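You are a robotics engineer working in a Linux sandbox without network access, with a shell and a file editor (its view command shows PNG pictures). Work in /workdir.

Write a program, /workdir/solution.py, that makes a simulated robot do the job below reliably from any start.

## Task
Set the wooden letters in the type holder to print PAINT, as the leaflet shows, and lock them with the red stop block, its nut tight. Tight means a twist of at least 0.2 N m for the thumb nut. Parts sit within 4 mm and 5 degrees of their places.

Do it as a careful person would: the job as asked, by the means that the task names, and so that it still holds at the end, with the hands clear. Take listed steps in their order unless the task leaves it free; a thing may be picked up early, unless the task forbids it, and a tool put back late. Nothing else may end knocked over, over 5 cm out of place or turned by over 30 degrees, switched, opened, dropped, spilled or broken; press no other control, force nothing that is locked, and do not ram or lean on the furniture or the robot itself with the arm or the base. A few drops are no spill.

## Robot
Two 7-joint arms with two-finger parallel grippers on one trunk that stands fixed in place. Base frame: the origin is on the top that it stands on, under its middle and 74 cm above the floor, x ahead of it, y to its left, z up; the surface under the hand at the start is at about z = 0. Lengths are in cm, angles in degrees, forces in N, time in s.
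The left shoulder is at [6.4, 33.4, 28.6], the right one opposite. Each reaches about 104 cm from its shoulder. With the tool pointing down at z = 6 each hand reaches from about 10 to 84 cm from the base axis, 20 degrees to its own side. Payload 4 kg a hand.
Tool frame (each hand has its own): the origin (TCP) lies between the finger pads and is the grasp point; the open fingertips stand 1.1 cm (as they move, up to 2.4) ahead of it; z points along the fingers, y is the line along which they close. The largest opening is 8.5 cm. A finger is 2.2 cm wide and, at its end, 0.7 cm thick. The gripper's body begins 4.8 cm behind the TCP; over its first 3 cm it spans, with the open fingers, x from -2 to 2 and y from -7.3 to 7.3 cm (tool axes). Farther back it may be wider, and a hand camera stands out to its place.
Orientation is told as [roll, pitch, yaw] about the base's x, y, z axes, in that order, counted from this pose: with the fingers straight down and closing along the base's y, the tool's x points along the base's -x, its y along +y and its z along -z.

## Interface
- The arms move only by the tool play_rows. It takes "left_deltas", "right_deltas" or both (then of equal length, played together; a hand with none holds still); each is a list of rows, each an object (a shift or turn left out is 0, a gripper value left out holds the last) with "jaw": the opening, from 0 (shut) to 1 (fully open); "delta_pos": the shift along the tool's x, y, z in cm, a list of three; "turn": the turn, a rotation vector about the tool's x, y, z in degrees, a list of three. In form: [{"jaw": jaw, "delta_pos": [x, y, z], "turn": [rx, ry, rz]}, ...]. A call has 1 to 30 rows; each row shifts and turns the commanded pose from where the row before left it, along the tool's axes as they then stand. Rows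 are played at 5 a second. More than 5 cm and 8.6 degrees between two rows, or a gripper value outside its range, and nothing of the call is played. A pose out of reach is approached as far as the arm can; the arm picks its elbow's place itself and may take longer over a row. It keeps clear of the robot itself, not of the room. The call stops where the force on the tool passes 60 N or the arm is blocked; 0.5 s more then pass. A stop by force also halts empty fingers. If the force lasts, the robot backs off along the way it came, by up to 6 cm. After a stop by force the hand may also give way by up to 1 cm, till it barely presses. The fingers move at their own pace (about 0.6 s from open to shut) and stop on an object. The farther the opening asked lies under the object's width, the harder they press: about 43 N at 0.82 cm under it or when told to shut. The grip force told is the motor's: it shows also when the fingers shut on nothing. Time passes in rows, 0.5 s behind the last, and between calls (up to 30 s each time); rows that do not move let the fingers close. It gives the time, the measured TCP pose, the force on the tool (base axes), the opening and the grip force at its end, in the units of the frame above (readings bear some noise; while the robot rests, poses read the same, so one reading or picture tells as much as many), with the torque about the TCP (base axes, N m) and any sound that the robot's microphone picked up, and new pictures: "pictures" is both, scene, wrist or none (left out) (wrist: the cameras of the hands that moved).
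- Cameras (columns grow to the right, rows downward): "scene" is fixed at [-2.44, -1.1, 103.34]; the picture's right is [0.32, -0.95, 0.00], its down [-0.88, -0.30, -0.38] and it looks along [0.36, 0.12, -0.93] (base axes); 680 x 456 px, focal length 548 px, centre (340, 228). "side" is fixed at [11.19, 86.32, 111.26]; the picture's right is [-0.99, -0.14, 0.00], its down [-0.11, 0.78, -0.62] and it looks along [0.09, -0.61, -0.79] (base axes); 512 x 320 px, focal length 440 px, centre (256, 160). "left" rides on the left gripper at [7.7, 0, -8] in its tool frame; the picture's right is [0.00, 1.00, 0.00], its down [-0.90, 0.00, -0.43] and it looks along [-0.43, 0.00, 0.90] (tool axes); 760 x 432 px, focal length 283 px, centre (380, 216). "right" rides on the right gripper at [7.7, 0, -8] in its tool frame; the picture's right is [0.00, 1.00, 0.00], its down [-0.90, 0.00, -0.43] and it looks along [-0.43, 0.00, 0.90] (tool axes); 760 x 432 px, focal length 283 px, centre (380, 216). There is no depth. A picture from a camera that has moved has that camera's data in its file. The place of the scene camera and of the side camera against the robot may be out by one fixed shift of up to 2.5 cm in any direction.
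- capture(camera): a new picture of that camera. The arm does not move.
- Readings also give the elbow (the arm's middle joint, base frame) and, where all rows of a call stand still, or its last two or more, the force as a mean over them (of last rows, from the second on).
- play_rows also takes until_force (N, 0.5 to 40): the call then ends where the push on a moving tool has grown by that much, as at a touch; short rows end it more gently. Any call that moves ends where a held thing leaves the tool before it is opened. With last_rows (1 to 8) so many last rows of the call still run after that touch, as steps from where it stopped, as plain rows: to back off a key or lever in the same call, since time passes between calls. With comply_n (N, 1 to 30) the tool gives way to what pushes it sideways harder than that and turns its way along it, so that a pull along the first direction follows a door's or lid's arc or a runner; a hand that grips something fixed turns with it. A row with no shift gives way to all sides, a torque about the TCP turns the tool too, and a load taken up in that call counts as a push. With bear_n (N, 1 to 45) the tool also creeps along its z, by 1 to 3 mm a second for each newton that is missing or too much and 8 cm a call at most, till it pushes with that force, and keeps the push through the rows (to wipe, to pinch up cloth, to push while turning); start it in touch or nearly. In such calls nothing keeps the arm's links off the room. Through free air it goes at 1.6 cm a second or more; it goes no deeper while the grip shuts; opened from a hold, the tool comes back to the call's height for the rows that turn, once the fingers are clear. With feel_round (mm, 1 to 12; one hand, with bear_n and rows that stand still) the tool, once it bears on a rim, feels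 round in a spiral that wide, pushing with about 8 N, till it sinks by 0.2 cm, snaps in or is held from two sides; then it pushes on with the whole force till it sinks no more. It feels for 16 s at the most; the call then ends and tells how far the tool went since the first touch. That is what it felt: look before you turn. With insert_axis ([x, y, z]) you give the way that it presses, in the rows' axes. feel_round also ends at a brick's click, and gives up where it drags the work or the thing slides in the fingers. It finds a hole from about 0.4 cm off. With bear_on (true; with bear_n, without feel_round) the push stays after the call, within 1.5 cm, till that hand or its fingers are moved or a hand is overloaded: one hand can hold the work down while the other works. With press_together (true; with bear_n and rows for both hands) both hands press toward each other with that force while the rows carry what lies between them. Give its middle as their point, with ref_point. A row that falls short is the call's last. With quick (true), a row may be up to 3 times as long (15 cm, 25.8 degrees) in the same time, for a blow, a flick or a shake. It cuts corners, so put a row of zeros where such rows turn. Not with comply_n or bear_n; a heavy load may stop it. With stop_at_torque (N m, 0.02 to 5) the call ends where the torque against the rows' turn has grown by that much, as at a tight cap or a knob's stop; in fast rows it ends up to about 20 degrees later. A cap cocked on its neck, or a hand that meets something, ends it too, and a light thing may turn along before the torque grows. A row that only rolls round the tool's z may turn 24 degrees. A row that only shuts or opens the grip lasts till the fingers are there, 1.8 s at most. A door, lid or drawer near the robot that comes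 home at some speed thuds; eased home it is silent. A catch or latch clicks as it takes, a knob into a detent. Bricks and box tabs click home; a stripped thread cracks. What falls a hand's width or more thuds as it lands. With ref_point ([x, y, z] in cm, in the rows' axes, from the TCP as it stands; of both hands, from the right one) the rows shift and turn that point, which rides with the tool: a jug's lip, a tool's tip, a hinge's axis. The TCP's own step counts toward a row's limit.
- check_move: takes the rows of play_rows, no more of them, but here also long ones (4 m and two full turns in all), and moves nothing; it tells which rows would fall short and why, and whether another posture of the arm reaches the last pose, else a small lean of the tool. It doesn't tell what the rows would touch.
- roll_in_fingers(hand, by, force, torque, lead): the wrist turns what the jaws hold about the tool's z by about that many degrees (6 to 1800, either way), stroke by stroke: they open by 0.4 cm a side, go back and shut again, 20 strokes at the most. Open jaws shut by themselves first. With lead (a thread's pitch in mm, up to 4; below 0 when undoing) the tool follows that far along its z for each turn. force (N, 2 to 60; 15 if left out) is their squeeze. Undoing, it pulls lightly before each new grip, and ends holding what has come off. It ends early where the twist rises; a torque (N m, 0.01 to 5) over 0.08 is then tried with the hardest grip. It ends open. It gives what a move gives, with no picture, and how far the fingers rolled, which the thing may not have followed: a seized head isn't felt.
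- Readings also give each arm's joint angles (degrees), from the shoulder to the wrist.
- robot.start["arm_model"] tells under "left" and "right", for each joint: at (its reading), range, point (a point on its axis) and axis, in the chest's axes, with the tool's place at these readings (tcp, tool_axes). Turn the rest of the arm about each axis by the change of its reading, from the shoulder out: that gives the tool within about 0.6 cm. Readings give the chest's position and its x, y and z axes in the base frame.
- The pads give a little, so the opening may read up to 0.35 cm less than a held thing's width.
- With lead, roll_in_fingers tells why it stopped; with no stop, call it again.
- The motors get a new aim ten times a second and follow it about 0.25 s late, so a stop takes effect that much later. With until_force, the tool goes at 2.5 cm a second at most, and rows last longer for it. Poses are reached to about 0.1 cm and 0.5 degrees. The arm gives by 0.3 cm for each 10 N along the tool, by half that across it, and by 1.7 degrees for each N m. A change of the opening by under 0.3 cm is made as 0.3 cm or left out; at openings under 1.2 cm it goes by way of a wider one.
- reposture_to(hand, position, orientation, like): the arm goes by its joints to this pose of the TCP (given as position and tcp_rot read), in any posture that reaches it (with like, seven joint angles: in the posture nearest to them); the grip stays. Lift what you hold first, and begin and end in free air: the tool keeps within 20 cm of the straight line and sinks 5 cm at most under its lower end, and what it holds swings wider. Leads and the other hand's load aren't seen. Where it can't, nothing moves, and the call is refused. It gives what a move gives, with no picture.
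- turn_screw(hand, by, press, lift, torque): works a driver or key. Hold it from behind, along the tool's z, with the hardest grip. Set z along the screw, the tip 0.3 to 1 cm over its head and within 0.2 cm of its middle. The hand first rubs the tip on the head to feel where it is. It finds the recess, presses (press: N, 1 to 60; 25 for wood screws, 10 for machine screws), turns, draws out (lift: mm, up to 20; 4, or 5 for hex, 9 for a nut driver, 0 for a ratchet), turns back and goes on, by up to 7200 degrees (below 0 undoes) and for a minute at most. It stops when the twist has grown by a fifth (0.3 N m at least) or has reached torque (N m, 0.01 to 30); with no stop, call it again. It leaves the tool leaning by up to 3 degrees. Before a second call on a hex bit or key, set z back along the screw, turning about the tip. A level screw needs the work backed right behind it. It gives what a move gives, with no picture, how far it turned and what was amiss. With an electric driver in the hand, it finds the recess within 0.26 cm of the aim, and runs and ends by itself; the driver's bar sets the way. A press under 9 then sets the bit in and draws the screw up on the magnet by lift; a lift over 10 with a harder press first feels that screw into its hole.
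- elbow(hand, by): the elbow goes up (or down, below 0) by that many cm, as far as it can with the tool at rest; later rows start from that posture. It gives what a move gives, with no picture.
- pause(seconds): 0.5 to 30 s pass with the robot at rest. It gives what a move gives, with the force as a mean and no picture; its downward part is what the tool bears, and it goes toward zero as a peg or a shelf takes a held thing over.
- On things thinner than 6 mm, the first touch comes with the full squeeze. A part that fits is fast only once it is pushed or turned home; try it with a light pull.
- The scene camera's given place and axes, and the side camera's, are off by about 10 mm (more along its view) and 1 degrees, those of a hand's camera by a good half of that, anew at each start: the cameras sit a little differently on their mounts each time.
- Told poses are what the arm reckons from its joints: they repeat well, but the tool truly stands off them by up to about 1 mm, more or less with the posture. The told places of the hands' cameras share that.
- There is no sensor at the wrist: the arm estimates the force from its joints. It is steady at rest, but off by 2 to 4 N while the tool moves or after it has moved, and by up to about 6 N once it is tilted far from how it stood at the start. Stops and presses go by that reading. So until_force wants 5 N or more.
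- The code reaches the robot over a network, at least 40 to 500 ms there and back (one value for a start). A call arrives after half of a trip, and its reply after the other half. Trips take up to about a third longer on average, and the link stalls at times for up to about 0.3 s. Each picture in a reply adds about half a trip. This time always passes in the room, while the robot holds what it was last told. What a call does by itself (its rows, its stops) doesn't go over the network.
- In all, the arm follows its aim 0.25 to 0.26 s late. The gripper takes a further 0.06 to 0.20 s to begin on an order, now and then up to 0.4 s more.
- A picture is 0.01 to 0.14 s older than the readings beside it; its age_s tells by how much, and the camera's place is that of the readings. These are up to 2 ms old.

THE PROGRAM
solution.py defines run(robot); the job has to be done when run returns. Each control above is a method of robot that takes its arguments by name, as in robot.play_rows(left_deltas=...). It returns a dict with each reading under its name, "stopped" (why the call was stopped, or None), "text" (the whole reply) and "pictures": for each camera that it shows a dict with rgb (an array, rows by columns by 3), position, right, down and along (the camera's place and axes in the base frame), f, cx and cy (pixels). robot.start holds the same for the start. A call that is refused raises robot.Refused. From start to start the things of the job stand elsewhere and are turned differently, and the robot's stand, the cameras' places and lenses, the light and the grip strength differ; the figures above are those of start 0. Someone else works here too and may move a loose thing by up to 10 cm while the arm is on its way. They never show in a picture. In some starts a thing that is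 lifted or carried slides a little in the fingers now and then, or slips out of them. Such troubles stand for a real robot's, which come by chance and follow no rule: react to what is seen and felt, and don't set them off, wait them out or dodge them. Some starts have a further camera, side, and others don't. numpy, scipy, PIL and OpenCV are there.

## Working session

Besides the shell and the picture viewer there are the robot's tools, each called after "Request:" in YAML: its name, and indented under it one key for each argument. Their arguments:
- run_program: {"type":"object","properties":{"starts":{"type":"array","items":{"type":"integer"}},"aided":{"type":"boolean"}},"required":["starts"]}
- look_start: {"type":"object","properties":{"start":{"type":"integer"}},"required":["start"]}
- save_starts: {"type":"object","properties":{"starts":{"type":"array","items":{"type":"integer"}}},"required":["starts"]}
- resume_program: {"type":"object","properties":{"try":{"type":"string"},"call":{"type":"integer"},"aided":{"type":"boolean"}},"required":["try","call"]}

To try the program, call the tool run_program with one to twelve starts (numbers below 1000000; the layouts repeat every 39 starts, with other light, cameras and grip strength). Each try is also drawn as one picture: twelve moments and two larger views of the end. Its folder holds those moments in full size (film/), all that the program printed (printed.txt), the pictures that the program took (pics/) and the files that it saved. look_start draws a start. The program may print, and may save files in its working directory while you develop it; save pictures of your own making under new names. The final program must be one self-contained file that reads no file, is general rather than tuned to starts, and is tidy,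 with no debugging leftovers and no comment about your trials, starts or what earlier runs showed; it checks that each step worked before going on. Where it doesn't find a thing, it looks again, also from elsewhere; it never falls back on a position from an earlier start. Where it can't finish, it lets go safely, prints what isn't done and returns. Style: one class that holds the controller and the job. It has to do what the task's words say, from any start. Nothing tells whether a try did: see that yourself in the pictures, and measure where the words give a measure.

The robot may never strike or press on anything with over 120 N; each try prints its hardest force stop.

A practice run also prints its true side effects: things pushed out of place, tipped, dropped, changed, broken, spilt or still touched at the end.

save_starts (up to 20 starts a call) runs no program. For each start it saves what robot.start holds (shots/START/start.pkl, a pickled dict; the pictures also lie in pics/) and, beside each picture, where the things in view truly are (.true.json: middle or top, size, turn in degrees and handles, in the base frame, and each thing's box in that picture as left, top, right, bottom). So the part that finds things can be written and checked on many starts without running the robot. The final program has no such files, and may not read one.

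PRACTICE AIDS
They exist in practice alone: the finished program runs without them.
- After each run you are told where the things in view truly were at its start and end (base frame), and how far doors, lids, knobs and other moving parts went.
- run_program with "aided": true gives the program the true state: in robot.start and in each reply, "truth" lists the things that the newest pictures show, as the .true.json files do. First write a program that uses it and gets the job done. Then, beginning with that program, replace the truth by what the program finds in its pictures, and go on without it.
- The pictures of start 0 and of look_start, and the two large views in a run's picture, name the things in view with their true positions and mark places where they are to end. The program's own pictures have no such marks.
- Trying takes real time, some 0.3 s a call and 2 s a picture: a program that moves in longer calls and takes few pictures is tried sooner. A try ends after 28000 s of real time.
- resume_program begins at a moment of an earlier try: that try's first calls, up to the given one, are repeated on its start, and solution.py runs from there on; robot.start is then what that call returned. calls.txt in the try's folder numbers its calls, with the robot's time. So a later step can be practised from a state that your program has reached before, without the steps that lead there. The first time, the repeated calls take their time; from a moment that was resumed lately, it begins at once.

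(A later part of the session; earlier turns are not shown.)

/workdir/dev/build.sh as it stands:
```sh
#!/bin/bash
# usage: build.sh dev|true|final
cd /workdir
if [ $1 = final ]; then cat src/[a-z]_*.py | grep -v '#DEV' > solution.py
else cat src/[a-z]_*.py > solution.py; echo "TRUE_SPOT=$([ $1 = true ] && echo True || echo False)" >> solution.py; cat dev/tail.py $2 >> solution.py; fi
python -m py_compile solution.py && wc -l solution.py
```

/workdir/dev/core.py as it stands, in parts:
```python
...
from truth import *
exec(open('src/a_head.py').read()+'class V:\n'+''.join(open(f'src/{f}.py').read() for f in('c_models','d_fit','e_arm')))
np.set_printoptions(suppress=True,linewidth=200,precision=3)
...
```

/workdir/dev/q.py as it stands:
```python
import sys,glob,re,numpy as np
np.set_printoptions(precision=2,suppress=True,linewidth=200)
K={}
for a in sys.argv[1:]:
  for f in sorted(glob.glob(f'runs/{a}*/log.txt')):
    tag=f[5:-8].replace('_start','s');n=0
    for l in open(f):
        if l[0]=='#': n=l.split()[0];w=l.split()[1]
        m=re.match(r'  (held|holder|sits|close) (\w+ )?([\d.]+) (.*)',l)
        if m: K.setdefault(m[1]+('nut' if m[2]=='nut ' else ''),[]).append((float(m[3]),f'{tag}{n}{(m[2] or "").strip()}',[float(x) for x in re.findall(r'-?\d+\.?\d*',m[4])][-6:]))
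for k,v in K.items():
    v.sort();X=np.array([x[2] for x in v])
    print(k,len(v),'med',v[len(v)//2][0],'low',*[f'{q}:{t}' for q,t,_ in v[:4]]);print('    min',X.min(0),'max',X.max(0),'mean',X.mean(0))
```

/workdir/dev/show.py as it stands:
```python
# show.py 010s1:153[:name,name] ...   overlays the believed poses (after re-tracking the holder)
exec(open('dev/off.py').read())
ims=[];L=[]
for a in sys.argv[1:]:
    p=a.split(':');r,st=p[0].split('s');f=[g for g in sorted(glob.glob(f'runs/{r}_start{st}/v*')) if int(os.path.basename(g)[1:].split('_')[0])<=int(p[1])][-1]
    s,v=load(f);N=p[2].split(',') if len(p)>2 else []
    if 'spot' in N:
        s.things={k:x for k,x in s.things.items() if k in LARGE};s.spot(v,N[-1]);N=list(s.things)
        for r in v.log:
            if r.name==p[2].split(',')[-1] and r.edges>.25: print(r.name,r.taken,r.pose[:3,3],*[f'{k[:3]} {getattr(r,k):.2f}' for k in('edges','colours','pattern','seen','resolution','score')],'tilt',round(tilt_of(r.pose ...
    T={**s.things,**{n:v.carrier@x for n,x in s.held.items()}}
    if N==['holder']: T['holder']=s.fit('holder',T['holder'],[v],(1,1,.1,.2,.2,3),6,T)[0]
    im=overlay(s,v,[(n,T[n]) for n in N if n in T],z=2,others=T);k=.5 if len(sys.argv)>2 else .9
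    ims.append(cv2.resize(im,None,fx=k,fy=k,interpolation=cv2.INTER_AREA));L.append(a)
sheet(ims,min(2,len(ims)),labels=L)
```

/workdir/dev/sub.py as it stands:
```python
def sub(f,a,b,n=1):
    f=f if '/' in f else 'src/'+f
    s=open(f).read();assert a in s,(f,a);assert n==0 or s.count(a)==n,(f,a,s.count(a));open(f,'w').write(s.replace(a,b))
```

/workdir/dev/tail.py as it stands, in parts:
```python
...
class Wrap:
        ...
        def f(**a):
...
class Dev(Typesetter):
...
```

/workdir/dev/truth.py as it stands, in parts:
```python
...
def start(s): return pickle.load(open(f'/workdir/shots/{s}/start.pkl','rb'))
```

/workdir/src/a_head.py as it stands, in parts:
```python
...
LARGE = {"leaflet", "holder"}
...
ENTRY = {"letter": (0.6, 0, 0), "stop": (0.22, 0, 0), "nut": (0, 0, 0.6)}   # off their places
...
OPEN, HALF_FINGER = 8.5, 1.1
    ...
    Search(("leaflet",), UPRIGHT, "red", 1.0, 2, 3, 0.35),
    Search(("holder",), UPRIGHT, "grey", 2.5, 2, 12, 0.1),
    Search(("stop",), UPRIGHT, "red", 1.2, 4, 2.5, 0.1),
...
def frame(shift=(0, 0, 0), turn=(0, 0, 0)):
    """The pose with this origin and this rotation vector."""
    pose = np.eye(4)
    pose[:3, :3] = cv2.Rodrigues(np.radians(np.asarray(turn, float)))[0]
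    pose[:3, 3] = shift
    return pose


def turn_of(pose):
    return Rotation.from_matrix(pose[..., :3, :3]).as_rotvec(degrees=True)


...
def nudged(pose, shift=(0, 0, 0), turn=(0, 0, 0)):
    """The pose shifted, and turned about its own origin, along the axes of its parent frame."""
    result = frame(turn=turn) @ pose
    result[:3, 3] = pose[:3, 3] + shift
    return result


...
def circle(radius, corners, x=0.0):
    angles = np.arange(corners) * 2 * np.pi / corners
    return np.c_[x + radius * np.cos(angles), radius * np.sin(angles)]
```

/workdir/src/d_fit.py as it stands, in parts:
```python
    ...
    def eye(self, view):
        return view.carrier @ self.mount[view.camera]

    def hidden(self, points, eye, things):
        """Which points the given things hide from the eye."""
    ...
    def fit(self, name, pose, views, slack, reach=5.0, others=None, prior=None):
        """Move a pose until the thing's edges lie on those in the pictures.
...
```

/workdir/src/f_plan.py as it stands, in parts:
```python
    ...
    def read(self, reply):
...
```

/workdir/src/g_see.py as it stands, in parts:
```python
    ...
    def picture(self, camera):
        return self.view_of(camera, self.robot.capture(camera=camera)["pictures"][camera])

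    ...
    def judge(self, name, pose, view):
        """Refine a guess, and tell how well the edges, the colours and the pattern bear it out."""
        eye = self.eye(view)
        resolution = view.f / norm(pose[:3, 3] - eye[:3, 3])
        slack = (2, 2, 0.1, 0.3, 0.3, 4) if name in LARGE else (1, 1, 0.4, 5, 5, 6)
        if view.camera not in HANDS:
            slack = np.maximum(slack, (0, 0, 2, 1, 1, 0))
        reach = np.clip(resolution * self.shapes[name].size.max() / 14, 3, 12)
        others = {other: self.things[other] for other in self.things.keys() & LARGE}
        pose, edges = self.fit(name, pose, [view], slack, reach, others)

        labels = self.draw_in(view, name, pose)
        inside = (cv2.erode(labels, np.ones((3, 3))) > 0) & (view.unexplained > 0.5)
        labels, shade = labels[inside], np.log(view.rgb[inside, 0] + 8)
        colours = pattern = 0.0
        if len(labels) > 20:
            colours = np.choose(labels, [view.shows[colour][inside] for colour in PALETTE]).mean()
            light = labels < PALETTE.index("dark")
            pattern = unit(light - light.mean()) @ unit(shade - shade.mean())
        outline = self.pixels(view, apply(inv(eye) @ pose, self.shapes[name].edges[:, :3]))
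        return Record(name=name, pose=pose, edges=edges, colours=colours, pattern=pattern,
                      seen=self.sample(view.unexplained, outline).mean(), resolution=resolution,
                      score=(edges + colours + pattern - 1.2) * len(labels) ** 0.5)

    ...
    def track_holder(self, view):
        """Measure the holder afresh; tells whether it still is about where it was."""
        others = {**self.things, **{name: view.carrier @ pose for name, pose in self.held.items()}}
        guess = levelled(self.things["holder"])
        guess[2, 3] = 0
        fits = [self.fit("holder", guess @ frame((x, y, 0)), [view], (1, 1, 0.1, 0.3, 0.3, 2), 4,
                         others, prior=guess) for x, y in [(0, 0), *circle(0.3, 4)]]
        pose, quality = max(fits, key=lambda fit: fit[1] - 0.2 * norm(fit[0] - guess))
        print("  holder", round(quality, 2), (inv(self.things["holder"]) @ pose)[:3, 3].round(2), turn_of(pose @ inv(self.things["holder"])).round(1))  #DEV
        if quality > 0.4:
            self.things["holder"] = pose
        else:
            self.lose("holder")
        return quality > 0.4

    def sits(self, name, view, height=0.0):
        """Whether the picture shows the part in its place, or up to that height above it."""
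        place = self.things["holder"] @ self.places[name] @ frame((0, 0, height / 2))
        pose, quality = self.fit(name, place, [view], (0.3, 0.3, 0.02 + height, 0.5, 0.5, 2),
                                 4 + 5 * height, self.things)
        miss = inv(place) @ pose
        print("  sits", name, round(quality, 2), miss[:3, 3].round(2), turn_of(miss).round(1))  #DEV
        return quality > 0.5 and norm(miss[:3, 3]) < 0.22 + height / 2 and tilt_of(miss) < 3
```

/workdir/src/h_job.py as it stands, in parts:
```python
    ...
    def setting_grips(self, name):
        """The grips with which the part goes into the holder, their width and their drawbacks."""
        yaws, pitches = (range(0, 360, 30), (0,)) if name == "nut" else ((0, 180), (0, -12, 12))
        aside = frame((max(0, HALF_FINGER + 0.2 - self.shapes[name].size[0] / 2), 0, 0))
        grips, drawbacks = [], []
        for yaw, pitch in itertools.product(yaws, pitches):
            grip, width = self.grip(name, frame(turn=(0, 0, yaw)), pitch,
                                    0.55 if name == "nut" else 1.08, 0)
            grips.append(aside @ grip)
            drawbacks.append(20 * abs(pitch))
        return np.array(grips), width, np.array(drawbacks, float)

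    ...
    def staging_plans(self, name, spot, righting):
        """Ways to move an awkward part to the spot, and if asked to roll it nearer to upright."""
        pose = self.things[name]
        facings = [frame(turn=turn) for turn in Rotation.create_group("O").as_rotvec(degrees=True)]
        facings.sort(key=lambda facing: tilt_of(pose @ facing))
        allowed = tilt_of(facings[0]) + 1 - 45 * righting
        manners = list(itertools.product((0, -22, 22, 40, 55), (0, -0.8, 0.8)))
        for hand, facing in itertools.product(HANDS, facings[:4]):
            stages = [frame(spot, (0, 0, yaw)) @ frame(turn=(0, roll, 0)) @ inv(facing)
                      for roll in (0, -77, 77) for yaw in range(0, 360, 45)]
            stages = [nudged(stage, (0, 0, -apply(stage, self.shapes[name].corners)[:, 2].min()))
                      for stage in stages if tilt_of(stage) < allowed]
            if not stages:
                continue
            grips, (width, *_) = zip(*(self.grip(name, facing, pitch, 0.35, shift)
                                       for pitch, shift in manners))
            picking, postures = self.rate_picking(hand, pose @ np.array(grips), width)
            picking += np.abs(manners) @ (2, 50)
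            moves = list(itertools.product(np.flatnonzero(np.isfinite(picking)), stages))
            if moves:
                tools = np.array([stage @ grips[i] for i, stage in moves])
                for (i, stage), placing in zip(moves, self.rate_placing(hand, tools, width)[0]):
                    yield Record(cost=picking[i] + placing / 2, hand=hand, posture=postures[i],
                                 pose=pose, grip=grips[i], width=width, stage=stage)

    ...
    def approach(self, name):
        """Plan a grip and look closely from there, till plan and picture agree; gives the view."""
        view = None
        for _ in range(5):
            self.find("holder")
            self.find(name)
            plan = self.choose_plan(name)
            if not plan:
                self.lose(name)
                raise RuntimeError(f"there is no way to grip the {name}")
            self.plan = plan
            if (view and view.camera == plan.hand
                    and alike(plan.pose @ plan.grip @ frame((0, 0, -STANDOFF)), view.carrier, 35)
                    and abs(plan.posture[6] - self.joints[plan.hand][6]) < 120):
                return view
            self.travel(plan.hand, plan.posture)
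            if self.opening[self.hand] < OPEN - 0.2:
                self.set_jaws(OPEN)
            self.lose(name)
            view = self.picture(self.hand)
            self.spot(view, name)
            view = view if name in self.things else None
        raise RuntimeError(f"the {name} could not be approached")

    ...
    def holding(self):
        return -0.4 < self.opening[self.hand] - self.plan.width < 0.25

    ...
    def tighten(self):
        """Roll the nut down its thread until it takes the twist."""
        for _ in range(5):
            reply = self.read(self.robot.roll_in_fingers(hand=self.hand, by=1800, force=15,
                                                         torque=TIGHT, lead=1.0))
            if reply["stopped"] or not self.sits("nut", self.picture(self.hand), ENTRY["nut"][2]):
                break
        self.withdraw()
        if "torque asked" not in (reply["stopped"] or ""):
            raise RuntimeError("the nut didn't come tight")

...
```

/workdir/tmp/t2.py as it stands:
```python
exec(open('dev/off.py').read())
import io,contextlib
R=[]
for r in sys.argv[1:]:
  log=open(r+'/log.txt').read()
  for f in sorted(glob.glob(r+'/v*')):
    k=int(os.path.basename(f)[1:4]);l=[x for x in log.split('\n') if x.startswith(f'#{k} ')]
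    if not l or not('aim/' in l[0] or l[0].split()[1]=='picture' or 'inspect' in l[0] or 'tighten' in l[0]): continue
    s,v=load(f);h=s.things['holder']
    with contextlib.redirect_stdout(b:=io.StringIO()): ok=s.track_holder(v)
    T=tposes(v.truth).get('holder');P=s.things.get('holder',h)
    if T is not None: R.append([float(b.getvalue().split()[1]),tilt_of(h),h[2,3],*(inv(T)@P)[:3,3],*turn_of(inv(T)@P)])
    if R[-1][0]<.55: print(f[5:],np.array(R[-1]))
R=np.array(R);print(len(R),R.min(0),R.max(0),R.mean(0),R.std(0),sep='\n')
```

View /workdir/tmp/a.png

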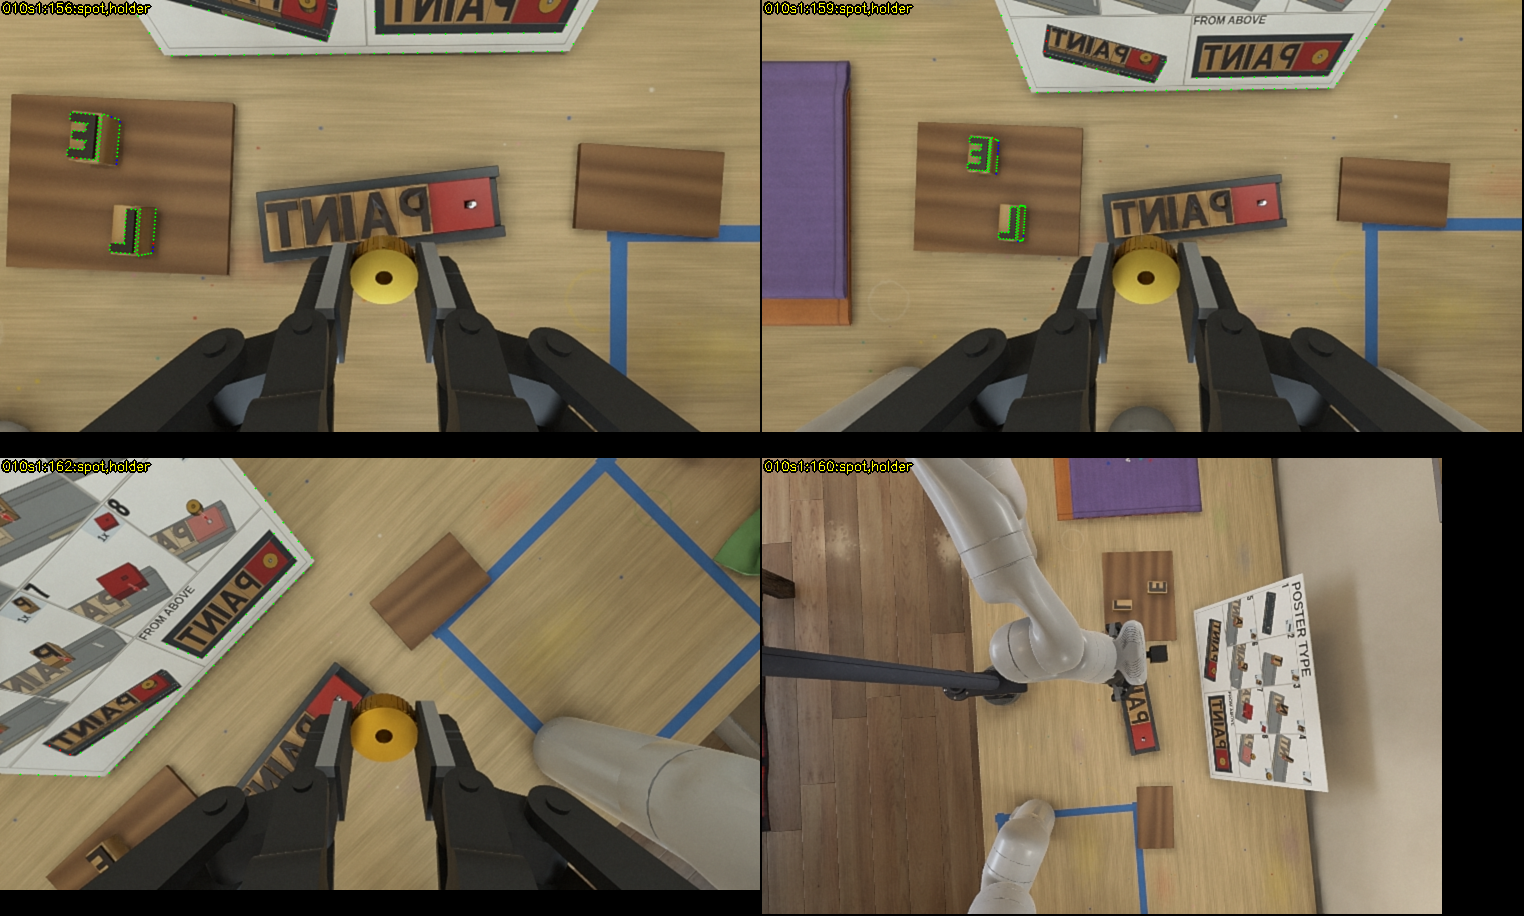

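```bash
cd /workdir; python - <<'E'
exec(open('dev/sub.py').read())
sub('a_head.py','UPRIGHT, "grey", 2.5','UPRIGHT, "print", 2.5')
sub('tmp/t2.py',"if R[-1][0]<.55: print(f[5:],np.array(R[-1]))","if abs(R[-1][3])>.25 or abs(R[-1][8])>.5: print(f[5:],np.array(R[-1]),T is not None,round(turn_of(inv(P)@v.carrier@frame(turn=(0,180,0)))[2]))")
E
python tmp/t2.py runs/010*; python dev/show.py 010s1:156:spot,holder 010s1:159:spot,holder 010s1:162:spot,holder 010s1:160:spot,holder
```

```text
010_start1/v031_left.pkl [ 0.92  0.05 -0.07 -0.03  0.13 -0.08  0.02 -0.08 -0.55] True 180
010_start1/v043_left.pkl [ 0.93  0.07 -0.11 -0.59  0.12 -0.09  0.03  0.01 -0.5 ] True -180
010_start1/v045_left.pkl [ 0.96  0.08 -0.11 -0.08  0.09 -0.04  0.04 -0.05 -0.5 ] True -180
010_start1/v051_left.pkl [ 0.94  0.09 -0.07 -0.06  0.13 -0.09 -0.01 -0.1  -0.54] True 180
010_start1/v068_left.pkl [ 0.89  0.05 -0.1  -0.07  0.11 -0.04  0.08  0.1  -0.57] True 180
010_start1/v091_left.pkl [ 0.83  0.13 -0.08 -0.07  0.1  -0.03  0.1   0.11 -0.58] True 180
010_start1/v111_left.pkl [ 0.77  0.27 -0.07 -0.    0.12  0.02  0.09  0.11 -0.66] True -180
010_start1/v170_left.pkl [ 0.87  0.03 -0.06 -0.14  0.09  0.02  0.09  0.03 -0.52] True -90
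010_start1/v172_left.pkl [ 0.82  0.07  0.02 -0.17  0.07  0.02  0.13  0.1  -0.62] True -90
010_start3/v181_left.pkl [ 0.85  0.18  0.04 -0.27 -0.06 -0.    0.16  0.25  0.05] True -90
72
[ 0.45  0.01 -0.11 -0.59 -0.14 -0.09 -0.11 -0.1  -0.66]
[0.98 0.38 0.07 0.18 0.26 0.05 0.16 0.25 0.35]
[ 0.86  0.18 -0.04 -0.05  0.07 -0.04  0.01  0.07 -0.1 ]
[0.13 0.11 0.04 0.12 0.1  0.04 0.05 0.08 0.27]
holder True [32.72 -6.97 -0.02] edg 0.95 col 0.80 pat 0.88 see 0.94 res 9.41 sco 180.59 tilt 0
holder False [32.82 -7.87 -0.03] edg 0.29 col 0.36 pat 0.17 see 0.94 res 9.41 sco -48.14 tilt 0
holder True [32.67 -6.95 -0.04] edg 0.90 col 0.74 pat 0.84 see 0.96 res 6.95 sco 120.95 tilt 0
holder False [32.63 -6.58 -0.07] edg 0.35 col 0.38 pat 0.33 see 0.96 res 6.95 sco -13.62 tilt 0
holder False [32.76 -6.95 -0.04] edg 0.90 col 0.72 pat 0.74 see 0.38 res 6.62 sco 73.71 tilt 0
holder False [35.5  18.64 -0.05] edg 0.74 col 0.39 pat -0.06 see 0.10 res 4.95 sco -3.56 tilt 0
holder False [35.5  18.61 -0.05] edg 0.60 col 0.41 pat -0.04 see 0.11 res 4.95 sco -6.13 tilt 0
holder False [35.58 19.3  -0.05] edg 0.51 col 0.40 pat 0.01 see 0.09 res 4.86 sco -7.52 tilt 0
holder False [35.59 19.3  -0.05] edg 0.35 col 0.40 pat -0.05 see 0.10 res 4.86 sco -13.51 tilt 0
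holder False [29.98 -6.92 -0.69] edg 0.93 col 0.59 pat 0.83 see 0.43 res 4.00 sco 43.66 tilt 0
holder False [29.93 -6.52 -0.44] edg 0.29 col 0.21 pat 0.38 see 0.60 res 4.00 sco -12.22 tilt 0
```

```bash
cd /workdir; python - <<'E'
exec(open('dev/sub.py').read())
sub('g_see.py','''        fits = [self.fit("holder", guess @ frame((x, y, 0)), [view], (1, 1, 0.1, 0.3, 0.3, 2), 4,
                         others, prior=guess) for x, y in [(0, 0), *circle(0.3, 4)]]
        pose, quality = max(fits, key=lambda fit: fit[1] - 0.2 * norm(fit[0] - guess))
''','''        fits = [self.fit("holder", guess @ frame((0, aside, 0)), [view],
                         (0.3, 0.3, 0.1, 0.3, 0.3, 2), reach, others, prior=guess)
                for aside in (0, -0.25, 0.25) for reach in (4, 8)]
        pose, quality = max(fits, key=lambda fit: fit[1] - 0.8 * norm(fit[0] - guess))
''')
sub('g_see.py','''        resolution = view.f / norm(pose[:3, 3] - eye[:3, 3])
        slack =''','''        sight = eye[:3, 3] - pose[:3, 3]
        resolution = view.f / norm(sight)
        slack =''')
sub('g_see.py','''        pose, edges = self.fit(name, pose, [view], slack, reach, others)
''','''        lifts = [0]
        if name not in LARGE and self.hidden(pose[None, :3, 3], eye[:3, 3], others)[0]:
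            lifts = [0.6, 1.5, 2.7]     # it would be hidden unless it lay on top of the holder
        pose, edges = max((self.fit(name, nudged(pose, sight * lift / sight[2]), [view], slack,
                                    reach, others) for lift in lifts), key=lambda fit: fit[1])
''')
sub('h_job.py','''        for yaw, pitch in itertools.product(yaws, pitches):
            grip, width = self.grip(name, frame(turn=(0, 0, yaw)), pitch,
                                    0.55 if name == "nut" else 1.08, 0)
            grips.append(aside @ grip)
            drawbacks.append(20 * abs(pitch))''','''        for yaw, pitch, higher in itertools.product(yaws, pitches, (0, 0.25)):
            grip, width = self.grip(name, frame(turn=(0, 0, yaw)), pitch,
                                    higher + (0.55 if name == "nut" else 1.08), 0)
            grips.append(aside @ grip)
            drawbacks.append(20 * abs(pitch) + 1200 * higher)''')
sub('h_job.py','''        manners = list(itertools.product((0, -22, 22, 40, 55), (0, -0.8, 0.8)))
''','''        manners = list(itertools.product((0, -22, 22, 40, 55), (0.35, 1.0), (0, -0.8, 0.8)))
''')
sub('h_job.py','''(self.grip(name, facing, pitch, 0.35, shift)
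                                       for pitch, shift in manners))''','''(self.grip(name, facing, *manner) for manner in manners))''')
sub('h_job.py','@ (2, 50)','@ (2, 150, 50)')
s=open('src/g_see.py').read()
a=s.index('    def sits(')
s=s[:a]+'''    def sits(self, name, height=0.0):
        """Look whether the part is in its place, or up to that height above it."""
        view = self.picture(self.hand)
        if not self.track_holder(view):
            return False
'''+s[s.index('        place = self.things["holder"] @ self.places[name] @ frame((0, 0, height'):]
open('src/g_see.py','w').write(s)
sub('h_job.py','self.sits("nut", self.picture(self.hand), ENTRY','self.sits("nut", ENTRY')
sub('h_job.py','''        view = self.picture(self.hand)
        if not (self.track_holder(view) and self.sits(name, view)):''','''        if not self.sits(name):''')
E
cat > dev/drop.py <<'E'

# ======== drop injection (dev only): lets go of each part once, at a random moment
_get=Wrap.__getattr__
def _drop(s,k):
    f=_get(s,k)
    def g(**a):
        d=s.__dict__.get('d')
        if d and d.held and k!='capture' and d.holding() and d.tool[d.hand][2,3]>5.3:
            n=next(iter(d.held));h=d.hand
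            if n not in s.dropped:
                s.count[n]=s.count.get(n,s.rng.choice([1,2,3,3,3,4,4]))-1
                if s.count[n]<0 or ('until_force' in a):
                    s.dropped.add(n);print('  DROP',n,d.tool[h][:3,3])
                    e=s.rng.normal(size=6)*[.5,.4,0,4,4,4];e[2]=-.8;e[3:]*=min(1,8/norm(e[3:]))
                    o=_get(s,'play_rows')(**{h+'_deltas':[{'delta_pos':e[:3].tolist(),'turn':e[3:].tolist()},{},{'jaw':(d.plan.width+1)/OPEN},{},{},{'jaw':(d.plan.width-.8)/OPEN}]})
                    o['stopped']='the held thing left the tool';return o
        return f(**a)
    return g
Wrap.__getattr__=_drop
_init=Dev.__init__
def _i(s,r):
    _init(s,r);r.d=s;r.dropped=set();r.count={};r.rng=np.random.default_rng(int(np.asarray(r.start['pictures']['scene']['rgb']).sum()))
Dev.__init__=_i
E
dev/build.sh dev; python dev/show.py 010s2:29:spot,T
```

```text
1397 solution.py
T True [30.28  1.8   0.85] edg 0.94 col 0.84 pat 0.92 see 1.00 res 9.54 sco 60.66 tilt 0
T False [45.19 10.63  0.35] edg 0.47 col 0.65 pat 0.58 see 1.00 res 8.23 sco 23.19 tilt 4
T False [30.35 18.52  0.26] edg 0.48 col 0.69 pat 0.53 see 1.00 res 8.29 sco 22.09 tilt 1
T False [47.72  1.6   0.36] edg 0.38 col 0.69 pat 0.60 see 1.00 res 8.25 sco 21.27 tilt 3
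T False [23.77 13.72  0.24] edg 0.28 col 0.68 pat 0.51 see 1.00 res 8.63 sco 12.08 tilt 3
```

Request:
run_program:
  starts: [2,4,5,6,7,8]
  aided: true

```text
start 2: the program ran to its end; ended at 516 s after 182 calls; force stops 0; side effects: none; picture: runs/011_start2/film.png
truly, at the start (base frame, cm): type holder middle [32.9, -6.5, 1.7], turned -73.0 degrees; letter t block middle [31.2, 29.6, 1.8], turned 69.0 degrees; letter n block middle [23.5, 37.4, 1.2], turned 125.0 degrees; letter i block middle [45.0, 10.4, 1.6], turned 57.0 degrees; letter a block middle [24.0, 13.7, 1.5], turned 16.0 degrees; letter p block middle [47.4, 1.8, 1.2], turned -36.0 degrees; stop block middle [40.5, -44.7, 0.9], turned -138.0 degrees; thumb nut middle [45.3, -20.3, 0.7], turned 94.0 degrees; letter e block middle [39.4, 23.1, 1.8], turned -93.0 degrees; letter board middle [35.0, 21.5, 0.3], turned -90.0 degrees; poster type leaflet middle [61.5, -8.3, 13.3], turned -89.0 degrees; letter l block middle [30.5, 18.9, 1.8], turned -92.0 degrees; stop block board middle [35.0, -32.5, 0.3], turned -90.0 degrees
truly, at the end (base frame, cm): type holder middle [32.9, -6.7, 1.7], turned -73.0 degrees; letter t block middle [30.2, 2.2, 2.1], turned -74.0 degrees; letter n block middle [31.2, -1.2, 2.1], turned 106.0 degrees; letter i block middle [31.9, -3.7, 2.1], turned 106.0 degrees; letter a block middle [32.8, -6.3, 2.1], turned -74.0 degrees; letter p block middle [33.8, -9.8, 2.1], turned -74.0 degrees; stop block middle [35.1, -14.2, 1.8], turned -74.0 degrees; thumb nut middle [35.4, -15.1, 3.4], turned -119.0 degrees; purple painting shirt middle [37.0, 64.1, 0.6], its own corners (two of the hem, then the upper outer ends) [[20.3, 41.0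, 0.8], [53.6, 41.0, 0.3], [62.2, 75.5, 0.3], [11.8, 75.5, 0.8]], the middle of its top edge [37.0, 84.4, 0.6], 100% lying open; orange painting shirt middle [33.0, 64.1, 0.2], its own corners (two of the hem, then the upper outer ends) [[16.3, 41.0, 0.2], [49.7, 41.0, 0.2], [58.2, 75.6, 0.2], [7.8, 75.6, 0.3]], the middle of its top edge [33.0, 84.4, 0.2], 100% lying open; stop block board middle [35.0, -32.5, 0.3], turned -90.0 degrees; letter e block middle [39.4, 23.1, 1.8], turned -93.0 degrees
A is no longer where it was | nut isn't properly in the fingers | PAINT is set and locked. cpu 54

start 4: the program ran to its end; ended at 505 s after 174 calls; force stops 0; side effects: none; picture: runs/011_start4/film.png
truly, at the start (base frame, cm): type holder middle [31.6, -6.1, 1.7], turned -82.0 degrees; letter t block middle [15.9, 21.8, 1.2], turned -113.0 degrees; letter n block middle [50.8, 35.3, 1.2], turned -128.0 degrees; letter i block middle [32.6, 12.5, 1.8], turned -48.0 degrees; letter a block middle [18.9, -7.9, 1.2], turned 79.0 degrees; letter p block middle [16.4, 9.7, 1.2], turned -120.0 degrees; stop block middle [35.9, -30.0, 1.5], turned -95.0 degrees; thumb nut middle [39.7, -9.6, 0.7], turned 180.0 degrees; poster type leaflet middle [52.8, -8.7, 13.3], turned -89.0 degrees; letter e block middle [35.0, 23.9, 1.8], turned -94.0 degrees; stop block board middle [30.4, -33.0, 0.3], turned -111.0 degrees; letter board middle [30.5, 22.4, 0.3], turned -91.0 degrees; letter l block middle [26.0, 19.9, 1.8], turned -93.0 degrees
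truly, at the end (base frame, cm): type holder middle [31.5, -5.6, 1.7], turned -82.0 degrees; letter t block middle [30.3, 3.6, 2.1], turned -82.0 degrees; letter n block middle [30.7, 0.1, 2.1], turned 98.0 degrees; letter i block middle [31.1, -2.4, 2.1], turned -82.0 degrees; letter a block middle [31.5, -5.2, 2.1], turned -82.0 degrees; letter p block middle [32.0, -8.7, 2.1], turned -82.0 degrees; stop block middle [32.6, -13.3, 1.8], turned -82.0 degrees; thumb nut middle [32.8, -14.3, 3.4], turned -179.0 degrees; purple painting shirt middle [32.0, 64.1, 0.6], its own corners (two of the hem, then the upper outer ends) [[15.3, 41.0, 0.8], [48.6, 41.0, 0.3], [57.1, 75.5, 0.3], [6.8, 75.5, 0.8]], the middle of its top edge [32.0, 84.4, 0.6], 100% lying open; orange painting shirt middle [28.0, 64.1, 0.2], its own corners (two of the hem, then the upper outer ends) [[11.3, 41.0, 0.2], [44.6, 41.0, 0.2], [53.2, 75.6, 0.2], [2.7, 75.6, 0.3]], the middle of its top edge [28.0, 84.4, 0.2], 100% lying open; stop block board middle [30.4, -33.0, 0.3], turned -111.0 degrees; letter e block middle [35.0, 23.9, 1.8], turned -94.0 degrees
N is no longer where it was | PAINT is set and locked. cpu 54

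start 5: the program ran to its end; ended at 579 s after 216 calls; force stops 0; side effects: none; picture: runs/011_start5/film.png
truly, at the start (base frame, cm): type holder middle [22.5, -3.1, 1.7], turned -74.0 degrees; letter t block middle [25.4, 43.1, 1.2], turned 3.0 degrees; letter n block middle [35.3, 37.9, 1.6], turned -36.0 degrees; letter i block middle [19.0, 40.2, 0.8], turned -145.0 degrees; letter a block middle [27.7, 19.8, 1.8], turned -7.0 degrees; letter p block middle [9.5, 12.1, 1.2], turned 14.0 degrees; stop block middle [35.1, 7.2, 0.9], turned -96.0 degrees; thumb nut middle [23.5, -43.1, 0.7], turned 128.0 degrees; poster type leaflet middle [51.4, -0.5, 13.3], turned -91.0 degrees; purple painting shirt middle [27.0, 69.1, 0.6], its own corners (two of the hem, then the upper outer ends) [[10.3, 46.0, 0.8], [43.6, 46.0, 0.3], [52.1, 80.5, 0.3], [1.8, 80.5, 0.8]], the middle of its top edge [27.0, 89.4, 0.6], 100% lying open; orange painting shirt middle [23.0, 69.1, 0.2], its own corners (two of the hem, then the upper outer ends) [[6.3, 46.0, 0.2], [39.6, 46.0, 0.2], [48.2, 80.6, 0.2], [-2.3, 80.6, 0.3]], the middle of its top edge [23.0, 89.4, 0.2], 100% lying open; stop block board middle [25.3, -26.5, 0.3], turned -92.0 degrees; letter e block middle [29.4, 28.1, 1.8], turned -93.0 degrees; letter l block middle [20.5, 23.9, 1.8], turned -92.0 degrees; letter board middle [25.0, 26.5, 0.3], turned -90.0 degrees
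truly, at the end (base frame, cm): type holder middle [22.5, -3.1, 1.7], turned -74.0 degrees; letter t block middle [20.0, 5.9, 2.1], turned -75.0 degrees; letter n block middle [21.0, 2.4, 2.1], turned -75.0 degrees; letter i block middle [21.7, -0.1, 2.1], turned -75.0 degrees; letter a block middle [22.4, -2.7, 2.1], turned -75.0 degrees; letter p block middle [23.3, -6.2, 2.1], turned -75.0 degrees; stop block middle [24.6, -10.6, 1.8], turned -75.0 degrees; thumb nut middle [24.9, -11.6, 3.4], turned -138.0 degrees; purple painting shirt middle [27.0, 69.1, 0.6], its own corners (two of the hem, then the upper outer ends) [[10.3, 46.0, 0.8], [43.6, 46.0, 0.3], [52.1, 80.5, 0.3], [1.8, 80.5, 0.8]], the middle of its top edge [27.0, 89.4, 0.6], 100% lying open; orange painting shirt middle [23.0, 69.1, 0.2], its own corners (two of the hem, then the upper outer ends) [[6.3, 46.0, 0.2], [39.6, 46.0, 0.2], [48.2, 80.6, 0.2], [-2.3, 80.6, 0.3]], the middle of its top edge [23.0, 89.4, 0.2], 100% lying open; stop block board middle [25.3, -26.5, 0.3], turned -92.0 degrees
Setback: stopped (right hand): the held thing left the tool; | PAINT is set and locked. cpu 71

start 6: the program ran to its end; ended at 481 s after 165 calls; force stops 0; side effects: none; picture: runs/011_start6/film.png
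truly, at the start (base frame, cm): type holder middle [25.0, -6.5, 1.7], turned -90.0 degrees; letter t block middle [32.0, 12.8, 1.8], turned 123.0 degrees; letter n block middle [34.6, -11.0, 1.2], turned -92.0 degrees; letter i block middle [25.9, 36.5, 1.2], turned 165.0 degrees; letter a block middle [14.2, -13.5, 1.2], turned 129.0 degrees; letter p block middle [40.2, 28.8, 1.2], turned 66.0 degrees; stop block middle [34.3, -25.4, 0.9], turned -94.0 degrees; thumb nut middle [21.6, -23.1, 1.3], turned -178.0 degrees; poster type leaflet middle [50.3, -5.0, 13.3], turned -93.0 degrees; stop block board middle [24.4, -29.7, 0.3], turned -85.0 degrees; letter e block middle [29.4, 23.1, 1.8], turned -93.0 degrees; letter l block middle [20.5, 18.9, 1.8], turned -92.0 degrees; letter board middle [25.0, 21.5, 0.3], turned -90.0 degrees
truly, at the end (base frame, cm): type holder middle [25.0, -6.5, 1.7], turned -90.0 degrees; letter t block middle [25.0, 2.8, 2.1], turned -90.0 degrees; letter n block middle [25.1, -0.8, 2.1], turned -90.0 degrees; letter i block middle [25.0, -3.4, 2.1], turned 90.0 degrees; letter a block middle [25.0, -6.1, 2.1], turned -90.0 degrees; letter p block middle [25.1, -9.7, 2.1], turned -90.0 degrees; stop block middle [25.1, -14.3, 1.8], turned -90.0 degrees; thumb nut middle [25.1, -15.3, 3.4], turned 174.0 degrees; purple painting shirt middle [27.0, 64.1, 0.6], its own corners (two of the hem, then the upper outer ends) [[10.3, 41.0, 0.8], [43.6, 41.0, 0.3], [52.1, 75.5, 0.3], [1.8, 75.5, 0.8]], the middle of its top edge [27.0, 84.4, 0.6], 100% lying open; orange painting shirt middle [23.0, 64.1, 0.2], its own corners (two of the hem, then the upper outer ends) [[6.3, 41.0, 0.2], [39.6, 41.0, 0.2], [48.2, 75.6, 0.2], [-2.3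, 75.6, 0.3]], the middle of its top edge [23.0, 84.4, 0.2], 100% lying open; letter e block middle [29.4, 23.1, 1.8], turned -93.0 degrees
stop is no longer where it was | PAINT is set and locked. cpu 50

start 7: the program ran to its end; ended at 613 s after 195 calls; force stops 0; side effects: none; picture: runs/011_start7/film.png
truly, at the start (base frame, cm): type holder middle [35.3, -4.9, 1.7], turned -89.0 degrees; letter t block middle [23.1, 16.6, 1.5], turned 52.0 degrees; letter n block middle [19.9, 8.8, 1.2], turned 41.0 degrees; letter i block middle [31.4, 24.1, 1.8], turned 176.0 degrees; letter a block middle [17.7, 0.0, 1.2], turned 145.0 degrees; letter p block middle [52.2, 33.3, 1.2], turned -102.0 degrees; stop block middle [23.8, -29.2, 0.9], turned 48.0 degrees; thumb nut middle [24.9, -19.7, 0.7], turned 70.0 degrees; poster type leaflet middle [57.7, -5.6, 13.3], turned -86.0 degrees; letter e block middle [39.0, 22.3, 1.8], turned -96.0 degrees; stop block board middle [36.4, -33.1, 0.3], turned -74.0 degrees; letter l block middle [29.9, 18.5, 1.8], turned -95.0 degrees; letter board middle [34.5, 20.9, 0.3], turned -93.0 degrees
truly, at the end (base frame, cm): type holder middle [35.3, -4.9, 1.7], turned -89.0 degrees; letter t block middle [35.0, 4.3, 2.1], turned -89.0 degrees; letter n block middle [35.1, 0.8, 2.1], turned 91.0 degrees; letter i block middle [35.1, -1.8, 2.1], turned 91.0 degrees; letter a block middle [35.3, -4.5, 2.1], turned -89.0 degrees; letter p block middle [35.4, -8.2, 2.1], turned -89.0 degrees; stop block middle [35.5, -12.7, 1.8], turned -89.0 degrees; thumb nut middle [35.5, -13.7, 3.4], turned 92.0 degrees; purple painting shirt middle [37.0, 64.1, 0.6], its own corners (two of the hem, then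 the upper outer ends) [[20.3, 41.0, 0.8], [53.6, 41.0, 0.3], [62.1, 75.5, 0.3], [11.8, 75.5, 0.8]], the middle of its top edge [37.0, 84.4, 0.6], 100% lying open; orange painting shirt middle [33.0, 64.1, 0.2], its own corners (two of the hem, then the upper outer ends) [[16.3, 41.0, 0.2], [49.6, 41.0, 0.2], [58.2, 75.6, 0.2], [7.7, 75.6, 0.3]], the middle of its top edge [33.0, 84.4, 0.2], 100% lying open; stop block board middle [36.4, -33.1, 0.3], turned -74.0 degrees; letter e block middle [39.0, 22.3, 1.8], turned -96.0 degrees
N is no longer where it was | I isn't properly in the fingers | Setback: stopped (left hand): the held thing left the tool;  | PAINT is set and locked. cpu 56

start 8: the program ran to its end; ended at 661 s after 240 calls; force stops 0; side effects: none; picture: runs/011_start8/film.png
truly, at the start (base frame, cm): type holder middle [33.8, -4.2, 1.7], turned -87.0 degrees; letter t block middle [15.8, 9.7, 1.2], turned 65.0 degrees; letter n block middle [49.4, 27.2, 1.2], turned 137.0 degrees; letter i block middle [43.9, 8.3, 0.8], turned 82.0 degrees; letter a block middle [23.2, 0.8, 1.2], turned 72.0 degrees; letter p block middle [20.0, 23.2, 1.2], turned -141.0 degrees; stop block middle [39.4, -31.5, 1.5], turned 113.0 degrees; thumb nut middle [25.3, -22.2, 0.7], turned 153.0 degrees; poster type leaflet middle [59.1, -8.7, 13.3], turned -88.0 degrees; letter e block middle [39.4, 23.1, 1.8], turned -93.0 degrees; letter l block middle [30.5, 18.9, 1.8], turned -92.0 degrees; letter board middle [35.0, 21.5, 0.3], turned -90.0 degrees; stop block board middle [34.9, -34.3, 0.3], turned -84.0 degrees
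truly, at the end (base frame, cm): type holder middle [33.8, -4.2, 1.7], turned -87.0 degrees; letter t block middle [33.3, 5.1, 2.1], turned -87.0 degrees; letter n block middle [33.5, 1.6, 2.1], turned 93.0 degrees; letter i block middle [33.7, -1.0, 2.1], turned -87.0 degrees; letter a block middle [33.8, -3.8, 2.1], turned -87.0 degrees; letter p block middle [34.0, -7.4, 2.1], turned -87.0 degrees; stop block middle [34.2, -12.0, 1.8], turned -87.0 degrees; thumb nut middle [34.2, -12.9, 3.4], turned -156.0 degrees; purple painting shirt middle [37.0, 64.1, 0.6], its own corners (two of the hem, then the upper outer ends) [[20.3, 41.0, 0.8], [53.6, 41.0, 0.3], [62.1, 75.5, 0.3], [11.8, 75.5, 0.8]], the middle of its top edge [37.0, 84.4, 0.6], 100% lying open; orange painting shirt middle [33.0, 64.1, 0.2], its own corners (two of the hem, then the upper outer ends) [[16.3, 41.0, 0.2], [49.6, 41.0, 0.2], [58.2, 75.6, 0.2], [7.7, 75.6, 0.3]], the middle of its top edge [33.0, 84.4, 0.2], 100% lying open; stop block board middle [34.9, -34.3, 0.3], turned -84.0 degrees; letter e block middle [39.4, 23.1, 1.8], turned -93.0 degrees
N doesn't go into the channel | A is no longer where it was | PAINT is set and locked. cpu 91
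```

```bash
cd /workdir
cat > dev/l.sh <<'E'
#!/bin/bash
# l.sh run start fromcall tocall
awk -v a=$3 -v b=$4 '/^#/{n=substr($1,2)+0} n>=a&&n<=b' /workdir/runs/$1_start$2/log.txt | sed -E 's/ +/ /g;s/stopped in row ([0-9]+) \([a-z]+ hand\):/r\1/;s/, /,/g;s/\/(glide|picture|set_jaws)//' | cut -c1-${5:-125}
E
chmod +x dev/l.sh; for s in 2 4 5 6 7 8; do awk -v s=$s '/^#/{n=$1} /^Setback/{print s,n,prev; print "   ",$0} {prev=$0}' runs/011_start$s/log.txt | tr -s ' '| cut -c1-110; done; python dev/q.py 011
```

```text
2 #80 close A 0.12 [24.26 13.74 0.42] 8.7 [ 0. -0.01 0.06] [-0.2 -0.7 -0.2]
 Setback: the A is no longer where it was
2 #153 #153 take/rise/glide r 285.8 [45.38, -20.36, 8.41] [0.0, 0.0, -89.9] F [-3.4, 0.5, 1.7] w 1.8 stopped i
 Setback: the nut isn't properly in the fingers
4 #40 close N 0.04 [50.58 35.31 -0.23] 0.0 [-0.05 -0. -0.12] [ 0. -0.2 0.1]
 Setback: the N is no longer where it was
5 #187 #187 carry/travel r 362.5 [33.44, -35.82, 7.62] [-0.6, 20.8, -62.1] F [-1.0, 0.3, 0.2] w 1.85 [-34, 32,
 Setback: stopped (right hand): the held thing left the tool; the commanded pose is now the measured one
6 #117 close stop 0.14 [ 34.38 -25.28 -0.07] 0.0 [-0.03 0.03 -0.04] [ 0.9 0.4 -0.2]
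 Setback: the stop is no longer where it was
7 #37 close N 0.04 [19.78 8.79 0. ] 0.0 [ 0.02 0. -0.05] [0. 0.1 0. ]
 Setback: the N is no longer where it was
7 #70 #70 take/rise/glide r 173.0 [31.82, 24.04, 9.36] [0.0, 0.1, -4.3] F [-0.8, -1.8, -0.2] w 3.73 stopped in
 Setback: the I isn't properly in the fingers
7 #146 #146 lower/carry/travel l 337.1 [24.07, -29.0, 8.72] [0.0, -0.1, 51.1] F [-0.4, -1.1, 0.2] w 4.03 [74, 
 Setback: stopped (left hand): the held thing left the tool; the commanded pose is now the measured one
8 #58 #58 insert/glide l 142.6 [33.65, 0.86, 4.73] [0.0, 0.0, 92.8] F [-4.7, -0.5, -0.2] w 4.8 stopped in row 
 Setback: the N doesn't go into the channel
8 #147 close A 0.03 [23.36 0.8 -0.07] 0.0 [ 0.02 0.02 -0.08] [0.5 0.2 0.2]
 Setback: the A is no longer where it was
close 46 med 0.9 low 0.03:011s8#147A 0.04:011s4#40N 0.04:011s7#37N 0.12:011s2#80A
    min [-0.09 -0.07 -0.25 -3.8  -2.6  -1.3 ] max [0.14 0.12 0.37 3.4  1.5  0.9 ] mean [ 0.01 -0.    0.01 -0.01 -0.03  0.05]
held 74 med 0.85 low 0.6:011s4#77I 0.68:011s6#61I 0.7:011s4#79I 0.7:011s6#23T
    min [-0.1  -0.01 -0.07 -0.1  -2.9  -0.1 ] max [0.15 0.02 0.19 0.   4.6  0.1 ] mean [-0.   -0.    0.01 -0.01 -0.3   0.  ]
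holder 140 med 0.93 low 0.46:011s7#23 0.46:011s7#25 0.48:011s8#24 0.48:011s8#26
    min [-0.46 -0.18 -0.14 -0.4  -0.3  -0.4 ] max [0.5  0.21 0.16 0.3  0.2  0.4 ] mean [-0.01  0.    0.    0.01  0.01 -0.  ]
sits 36 med 0.89 low 0.77:011s2#74I 0.81:011s4#86I 0.82:011s6#69I 0.83:011s6#49N
    min [-0.07 -0.09 -0.   -0.   -0.2  -0.5 ] max [ 0.14  0.03 -0.   -0.    0.1   1.1 ] mean [ 0.02 -0.03  0.    0.    0.    0.07]
closenut 8 med 0.92 low 0.8:011s5#197nut 0.89:011s2#163nut 0.89:011s5#182nut 0.92:011s2#149nut
    min [-0.11 -0.11 -0.37 -0.4  -0.7  -0.  ] max [ 0.09  0.08  0.24  0.5   1.1  -0.  ] mean [ 0.02 -0.03 -0.15 -0.05  0.19  0.  ]
heldnut 12 med 0.89 low 0.79:011s2#169nut 0.87:011s6#152nut 0.87:011s6#154nut 0.87:011s8#227nut
    min [-0.08 -0.01 -0.01  0.   -0.2  -0.  ] max [ 0.02  0.01  0.08  0.    1.4  -0.  ] mean [-0.01 -0.    0.01  0.    0.42  0.  ]
sitsnut 18 med 0.91 low 0.84:011s2#175nut 0.84:011s7#190nut 0.87:011s7#188nut 0.88:011s8#235nut
    min [-0.06 -0.05 -0.39 -0.1   0.    0.  ] max [0.13 0.13 0.04 0.   0.1  0.  ] mean [ 0.05  0.03 -0.14 -0.03  0.03  0.  ]
```

```bash
cd /workdir; dev/l.sh 011 8 44 66; python dev/show.py 011s8:47:holder,N 011s8:32:holder,T 011s2:80:A 011s4:40:N
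```

```text
#44 lower/carry/travel l 120.8 [33.4,1.0,8.42] [-0.1,0.2,93.1] F [0.5,-0.4,-2.1] w 4.8 [49,32,-1,109,1,38,37] 
#45 lower/aim left
 held N 0.77 [-0.07 -0. 0.02] [ 0. 0. -0.]
 holder 0.75 [-0.46 0.21 0.03] [0.2 0. 0. ]
#46 insert/lower l 123.2 [33.51,1.38,5.64] [0.0,0.2,92.7] F [0.1,-0.4,-0.4] w 4.8 
#47 lower/aim left
 held N 0.77 [-0.01 -0. 0.03] [0. 0.3 0. ]
 holder 0.84 [ 0.5 -0.02 -0.05] [-0.2 0. -0.1]
#48 insert l 125.1 [33.57,0.93,5.47] [0.0,0.2,92.6] F [0.4,0.4,-2.4] w 4.8 
#49 insert l 127.5 [33.61,0.87,4.68] [0.0,0.2,93.1] F [-1.0,1.9,-0.9] w 4.8 r9 touch
#50 insert l 130.2 [33.63,0.93,4.75] [0.0,-0.3,92.8] F [-2.2,1.0,-0.7] w 4.8 
#51 insert l 131.0 [33.64,0.95,4.75] [0.0,0.1,92.8] F [-3.9,2.6,2.2] w 4.8 
#52 insert l 132.6 [33.66,0.93,4.77] [0.0,0.2,92.8] F [-3.7,1.2,0.8] w 4.8 r4 touch
#53 insert l 135.2 [33.66,0.87,4.76] [0.3,-0.2,92.6] F [-5.4,-0.3,-0.7] w 4.8 
#54 insert l 136.1 [33.65,0.89,4.75] [-0.1,0.2,92.9] F [-5.3,0.3,0.7] w 4.8 
#55 insert l 137.6 [33.68,0.9,4.79] [-0.1,0.0,92.7] F [-3.0,1.5,-0.7] w 4.8 r4 touch
#56 insert l 140.2 [33.73,0.92,4.81] [0.0,0.0,92.7] F [-2.3,-0.8,-1.0] w 4.8 
#57 insert l 141.1 [33.72,0.9,4.8] [-0.1,0.2,93.1] F [-3.0,0.3,2.1] w 4.8 
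#58 insert l 142.6 [33.65,0.86,4.73] [0.0,0.0,92.8] F [-4.7,-0.5,-0.2] w 4.8 r4 touch
Setback: the N doesn't go into the channel
#59 recover/rise l 143.8 [33.83,0.91,8.96] [-0.1,0.0,92.9] F [-0.6,0.3,-0.9] w 4.8 
#60 recover/carry/travel l 145.9 [19.95,-8.12,7.69] [-0.1,0.0,92.9] F [0.1,1.4,-2.1] w 4.8 [71,34,0,107,0,38,16] 
#61 recover/put_down l 150.3 [19.97,-8.08,3.15] [0.0,0.0,92.9] F [-0.6,1.8,-0.6] w 4.8 
#62 put_down/release l 151.4 [19.99,-8.19,3.13] [0.0,0.0,92.9] F [0.4,1.7,-1.3] w 5.68 
#63 release/withdraw l 153.1 [20.04,-8.12,10.12] [0.0,0.0,92.9] F [-1.6,1.4,-1.4] w 5.68 
 plan N 0.7 s ('left',309,np.float64(4.8),False)
#64 approach/travel l 154.8 [19.9,-7.9,12.16] [0.0,0.1,92.9] F [-0.6,1.9,-0.5] w 5.68 [70,30,-1,105,1,45,15] 
#65 approach l 156.1 [19.89,-7.91,12.16] [0.0,0.0,92.9] F [-0.9,1.8,-0.4] w 8.52 
#66 approach left
 spot N 1.4 s N:0.1 A:0.2 missed ['holder','I','P','stop','nut','L','E','leaflet']
 plan N 0.7 s ('left',307,np.float64(4.8),False)
```

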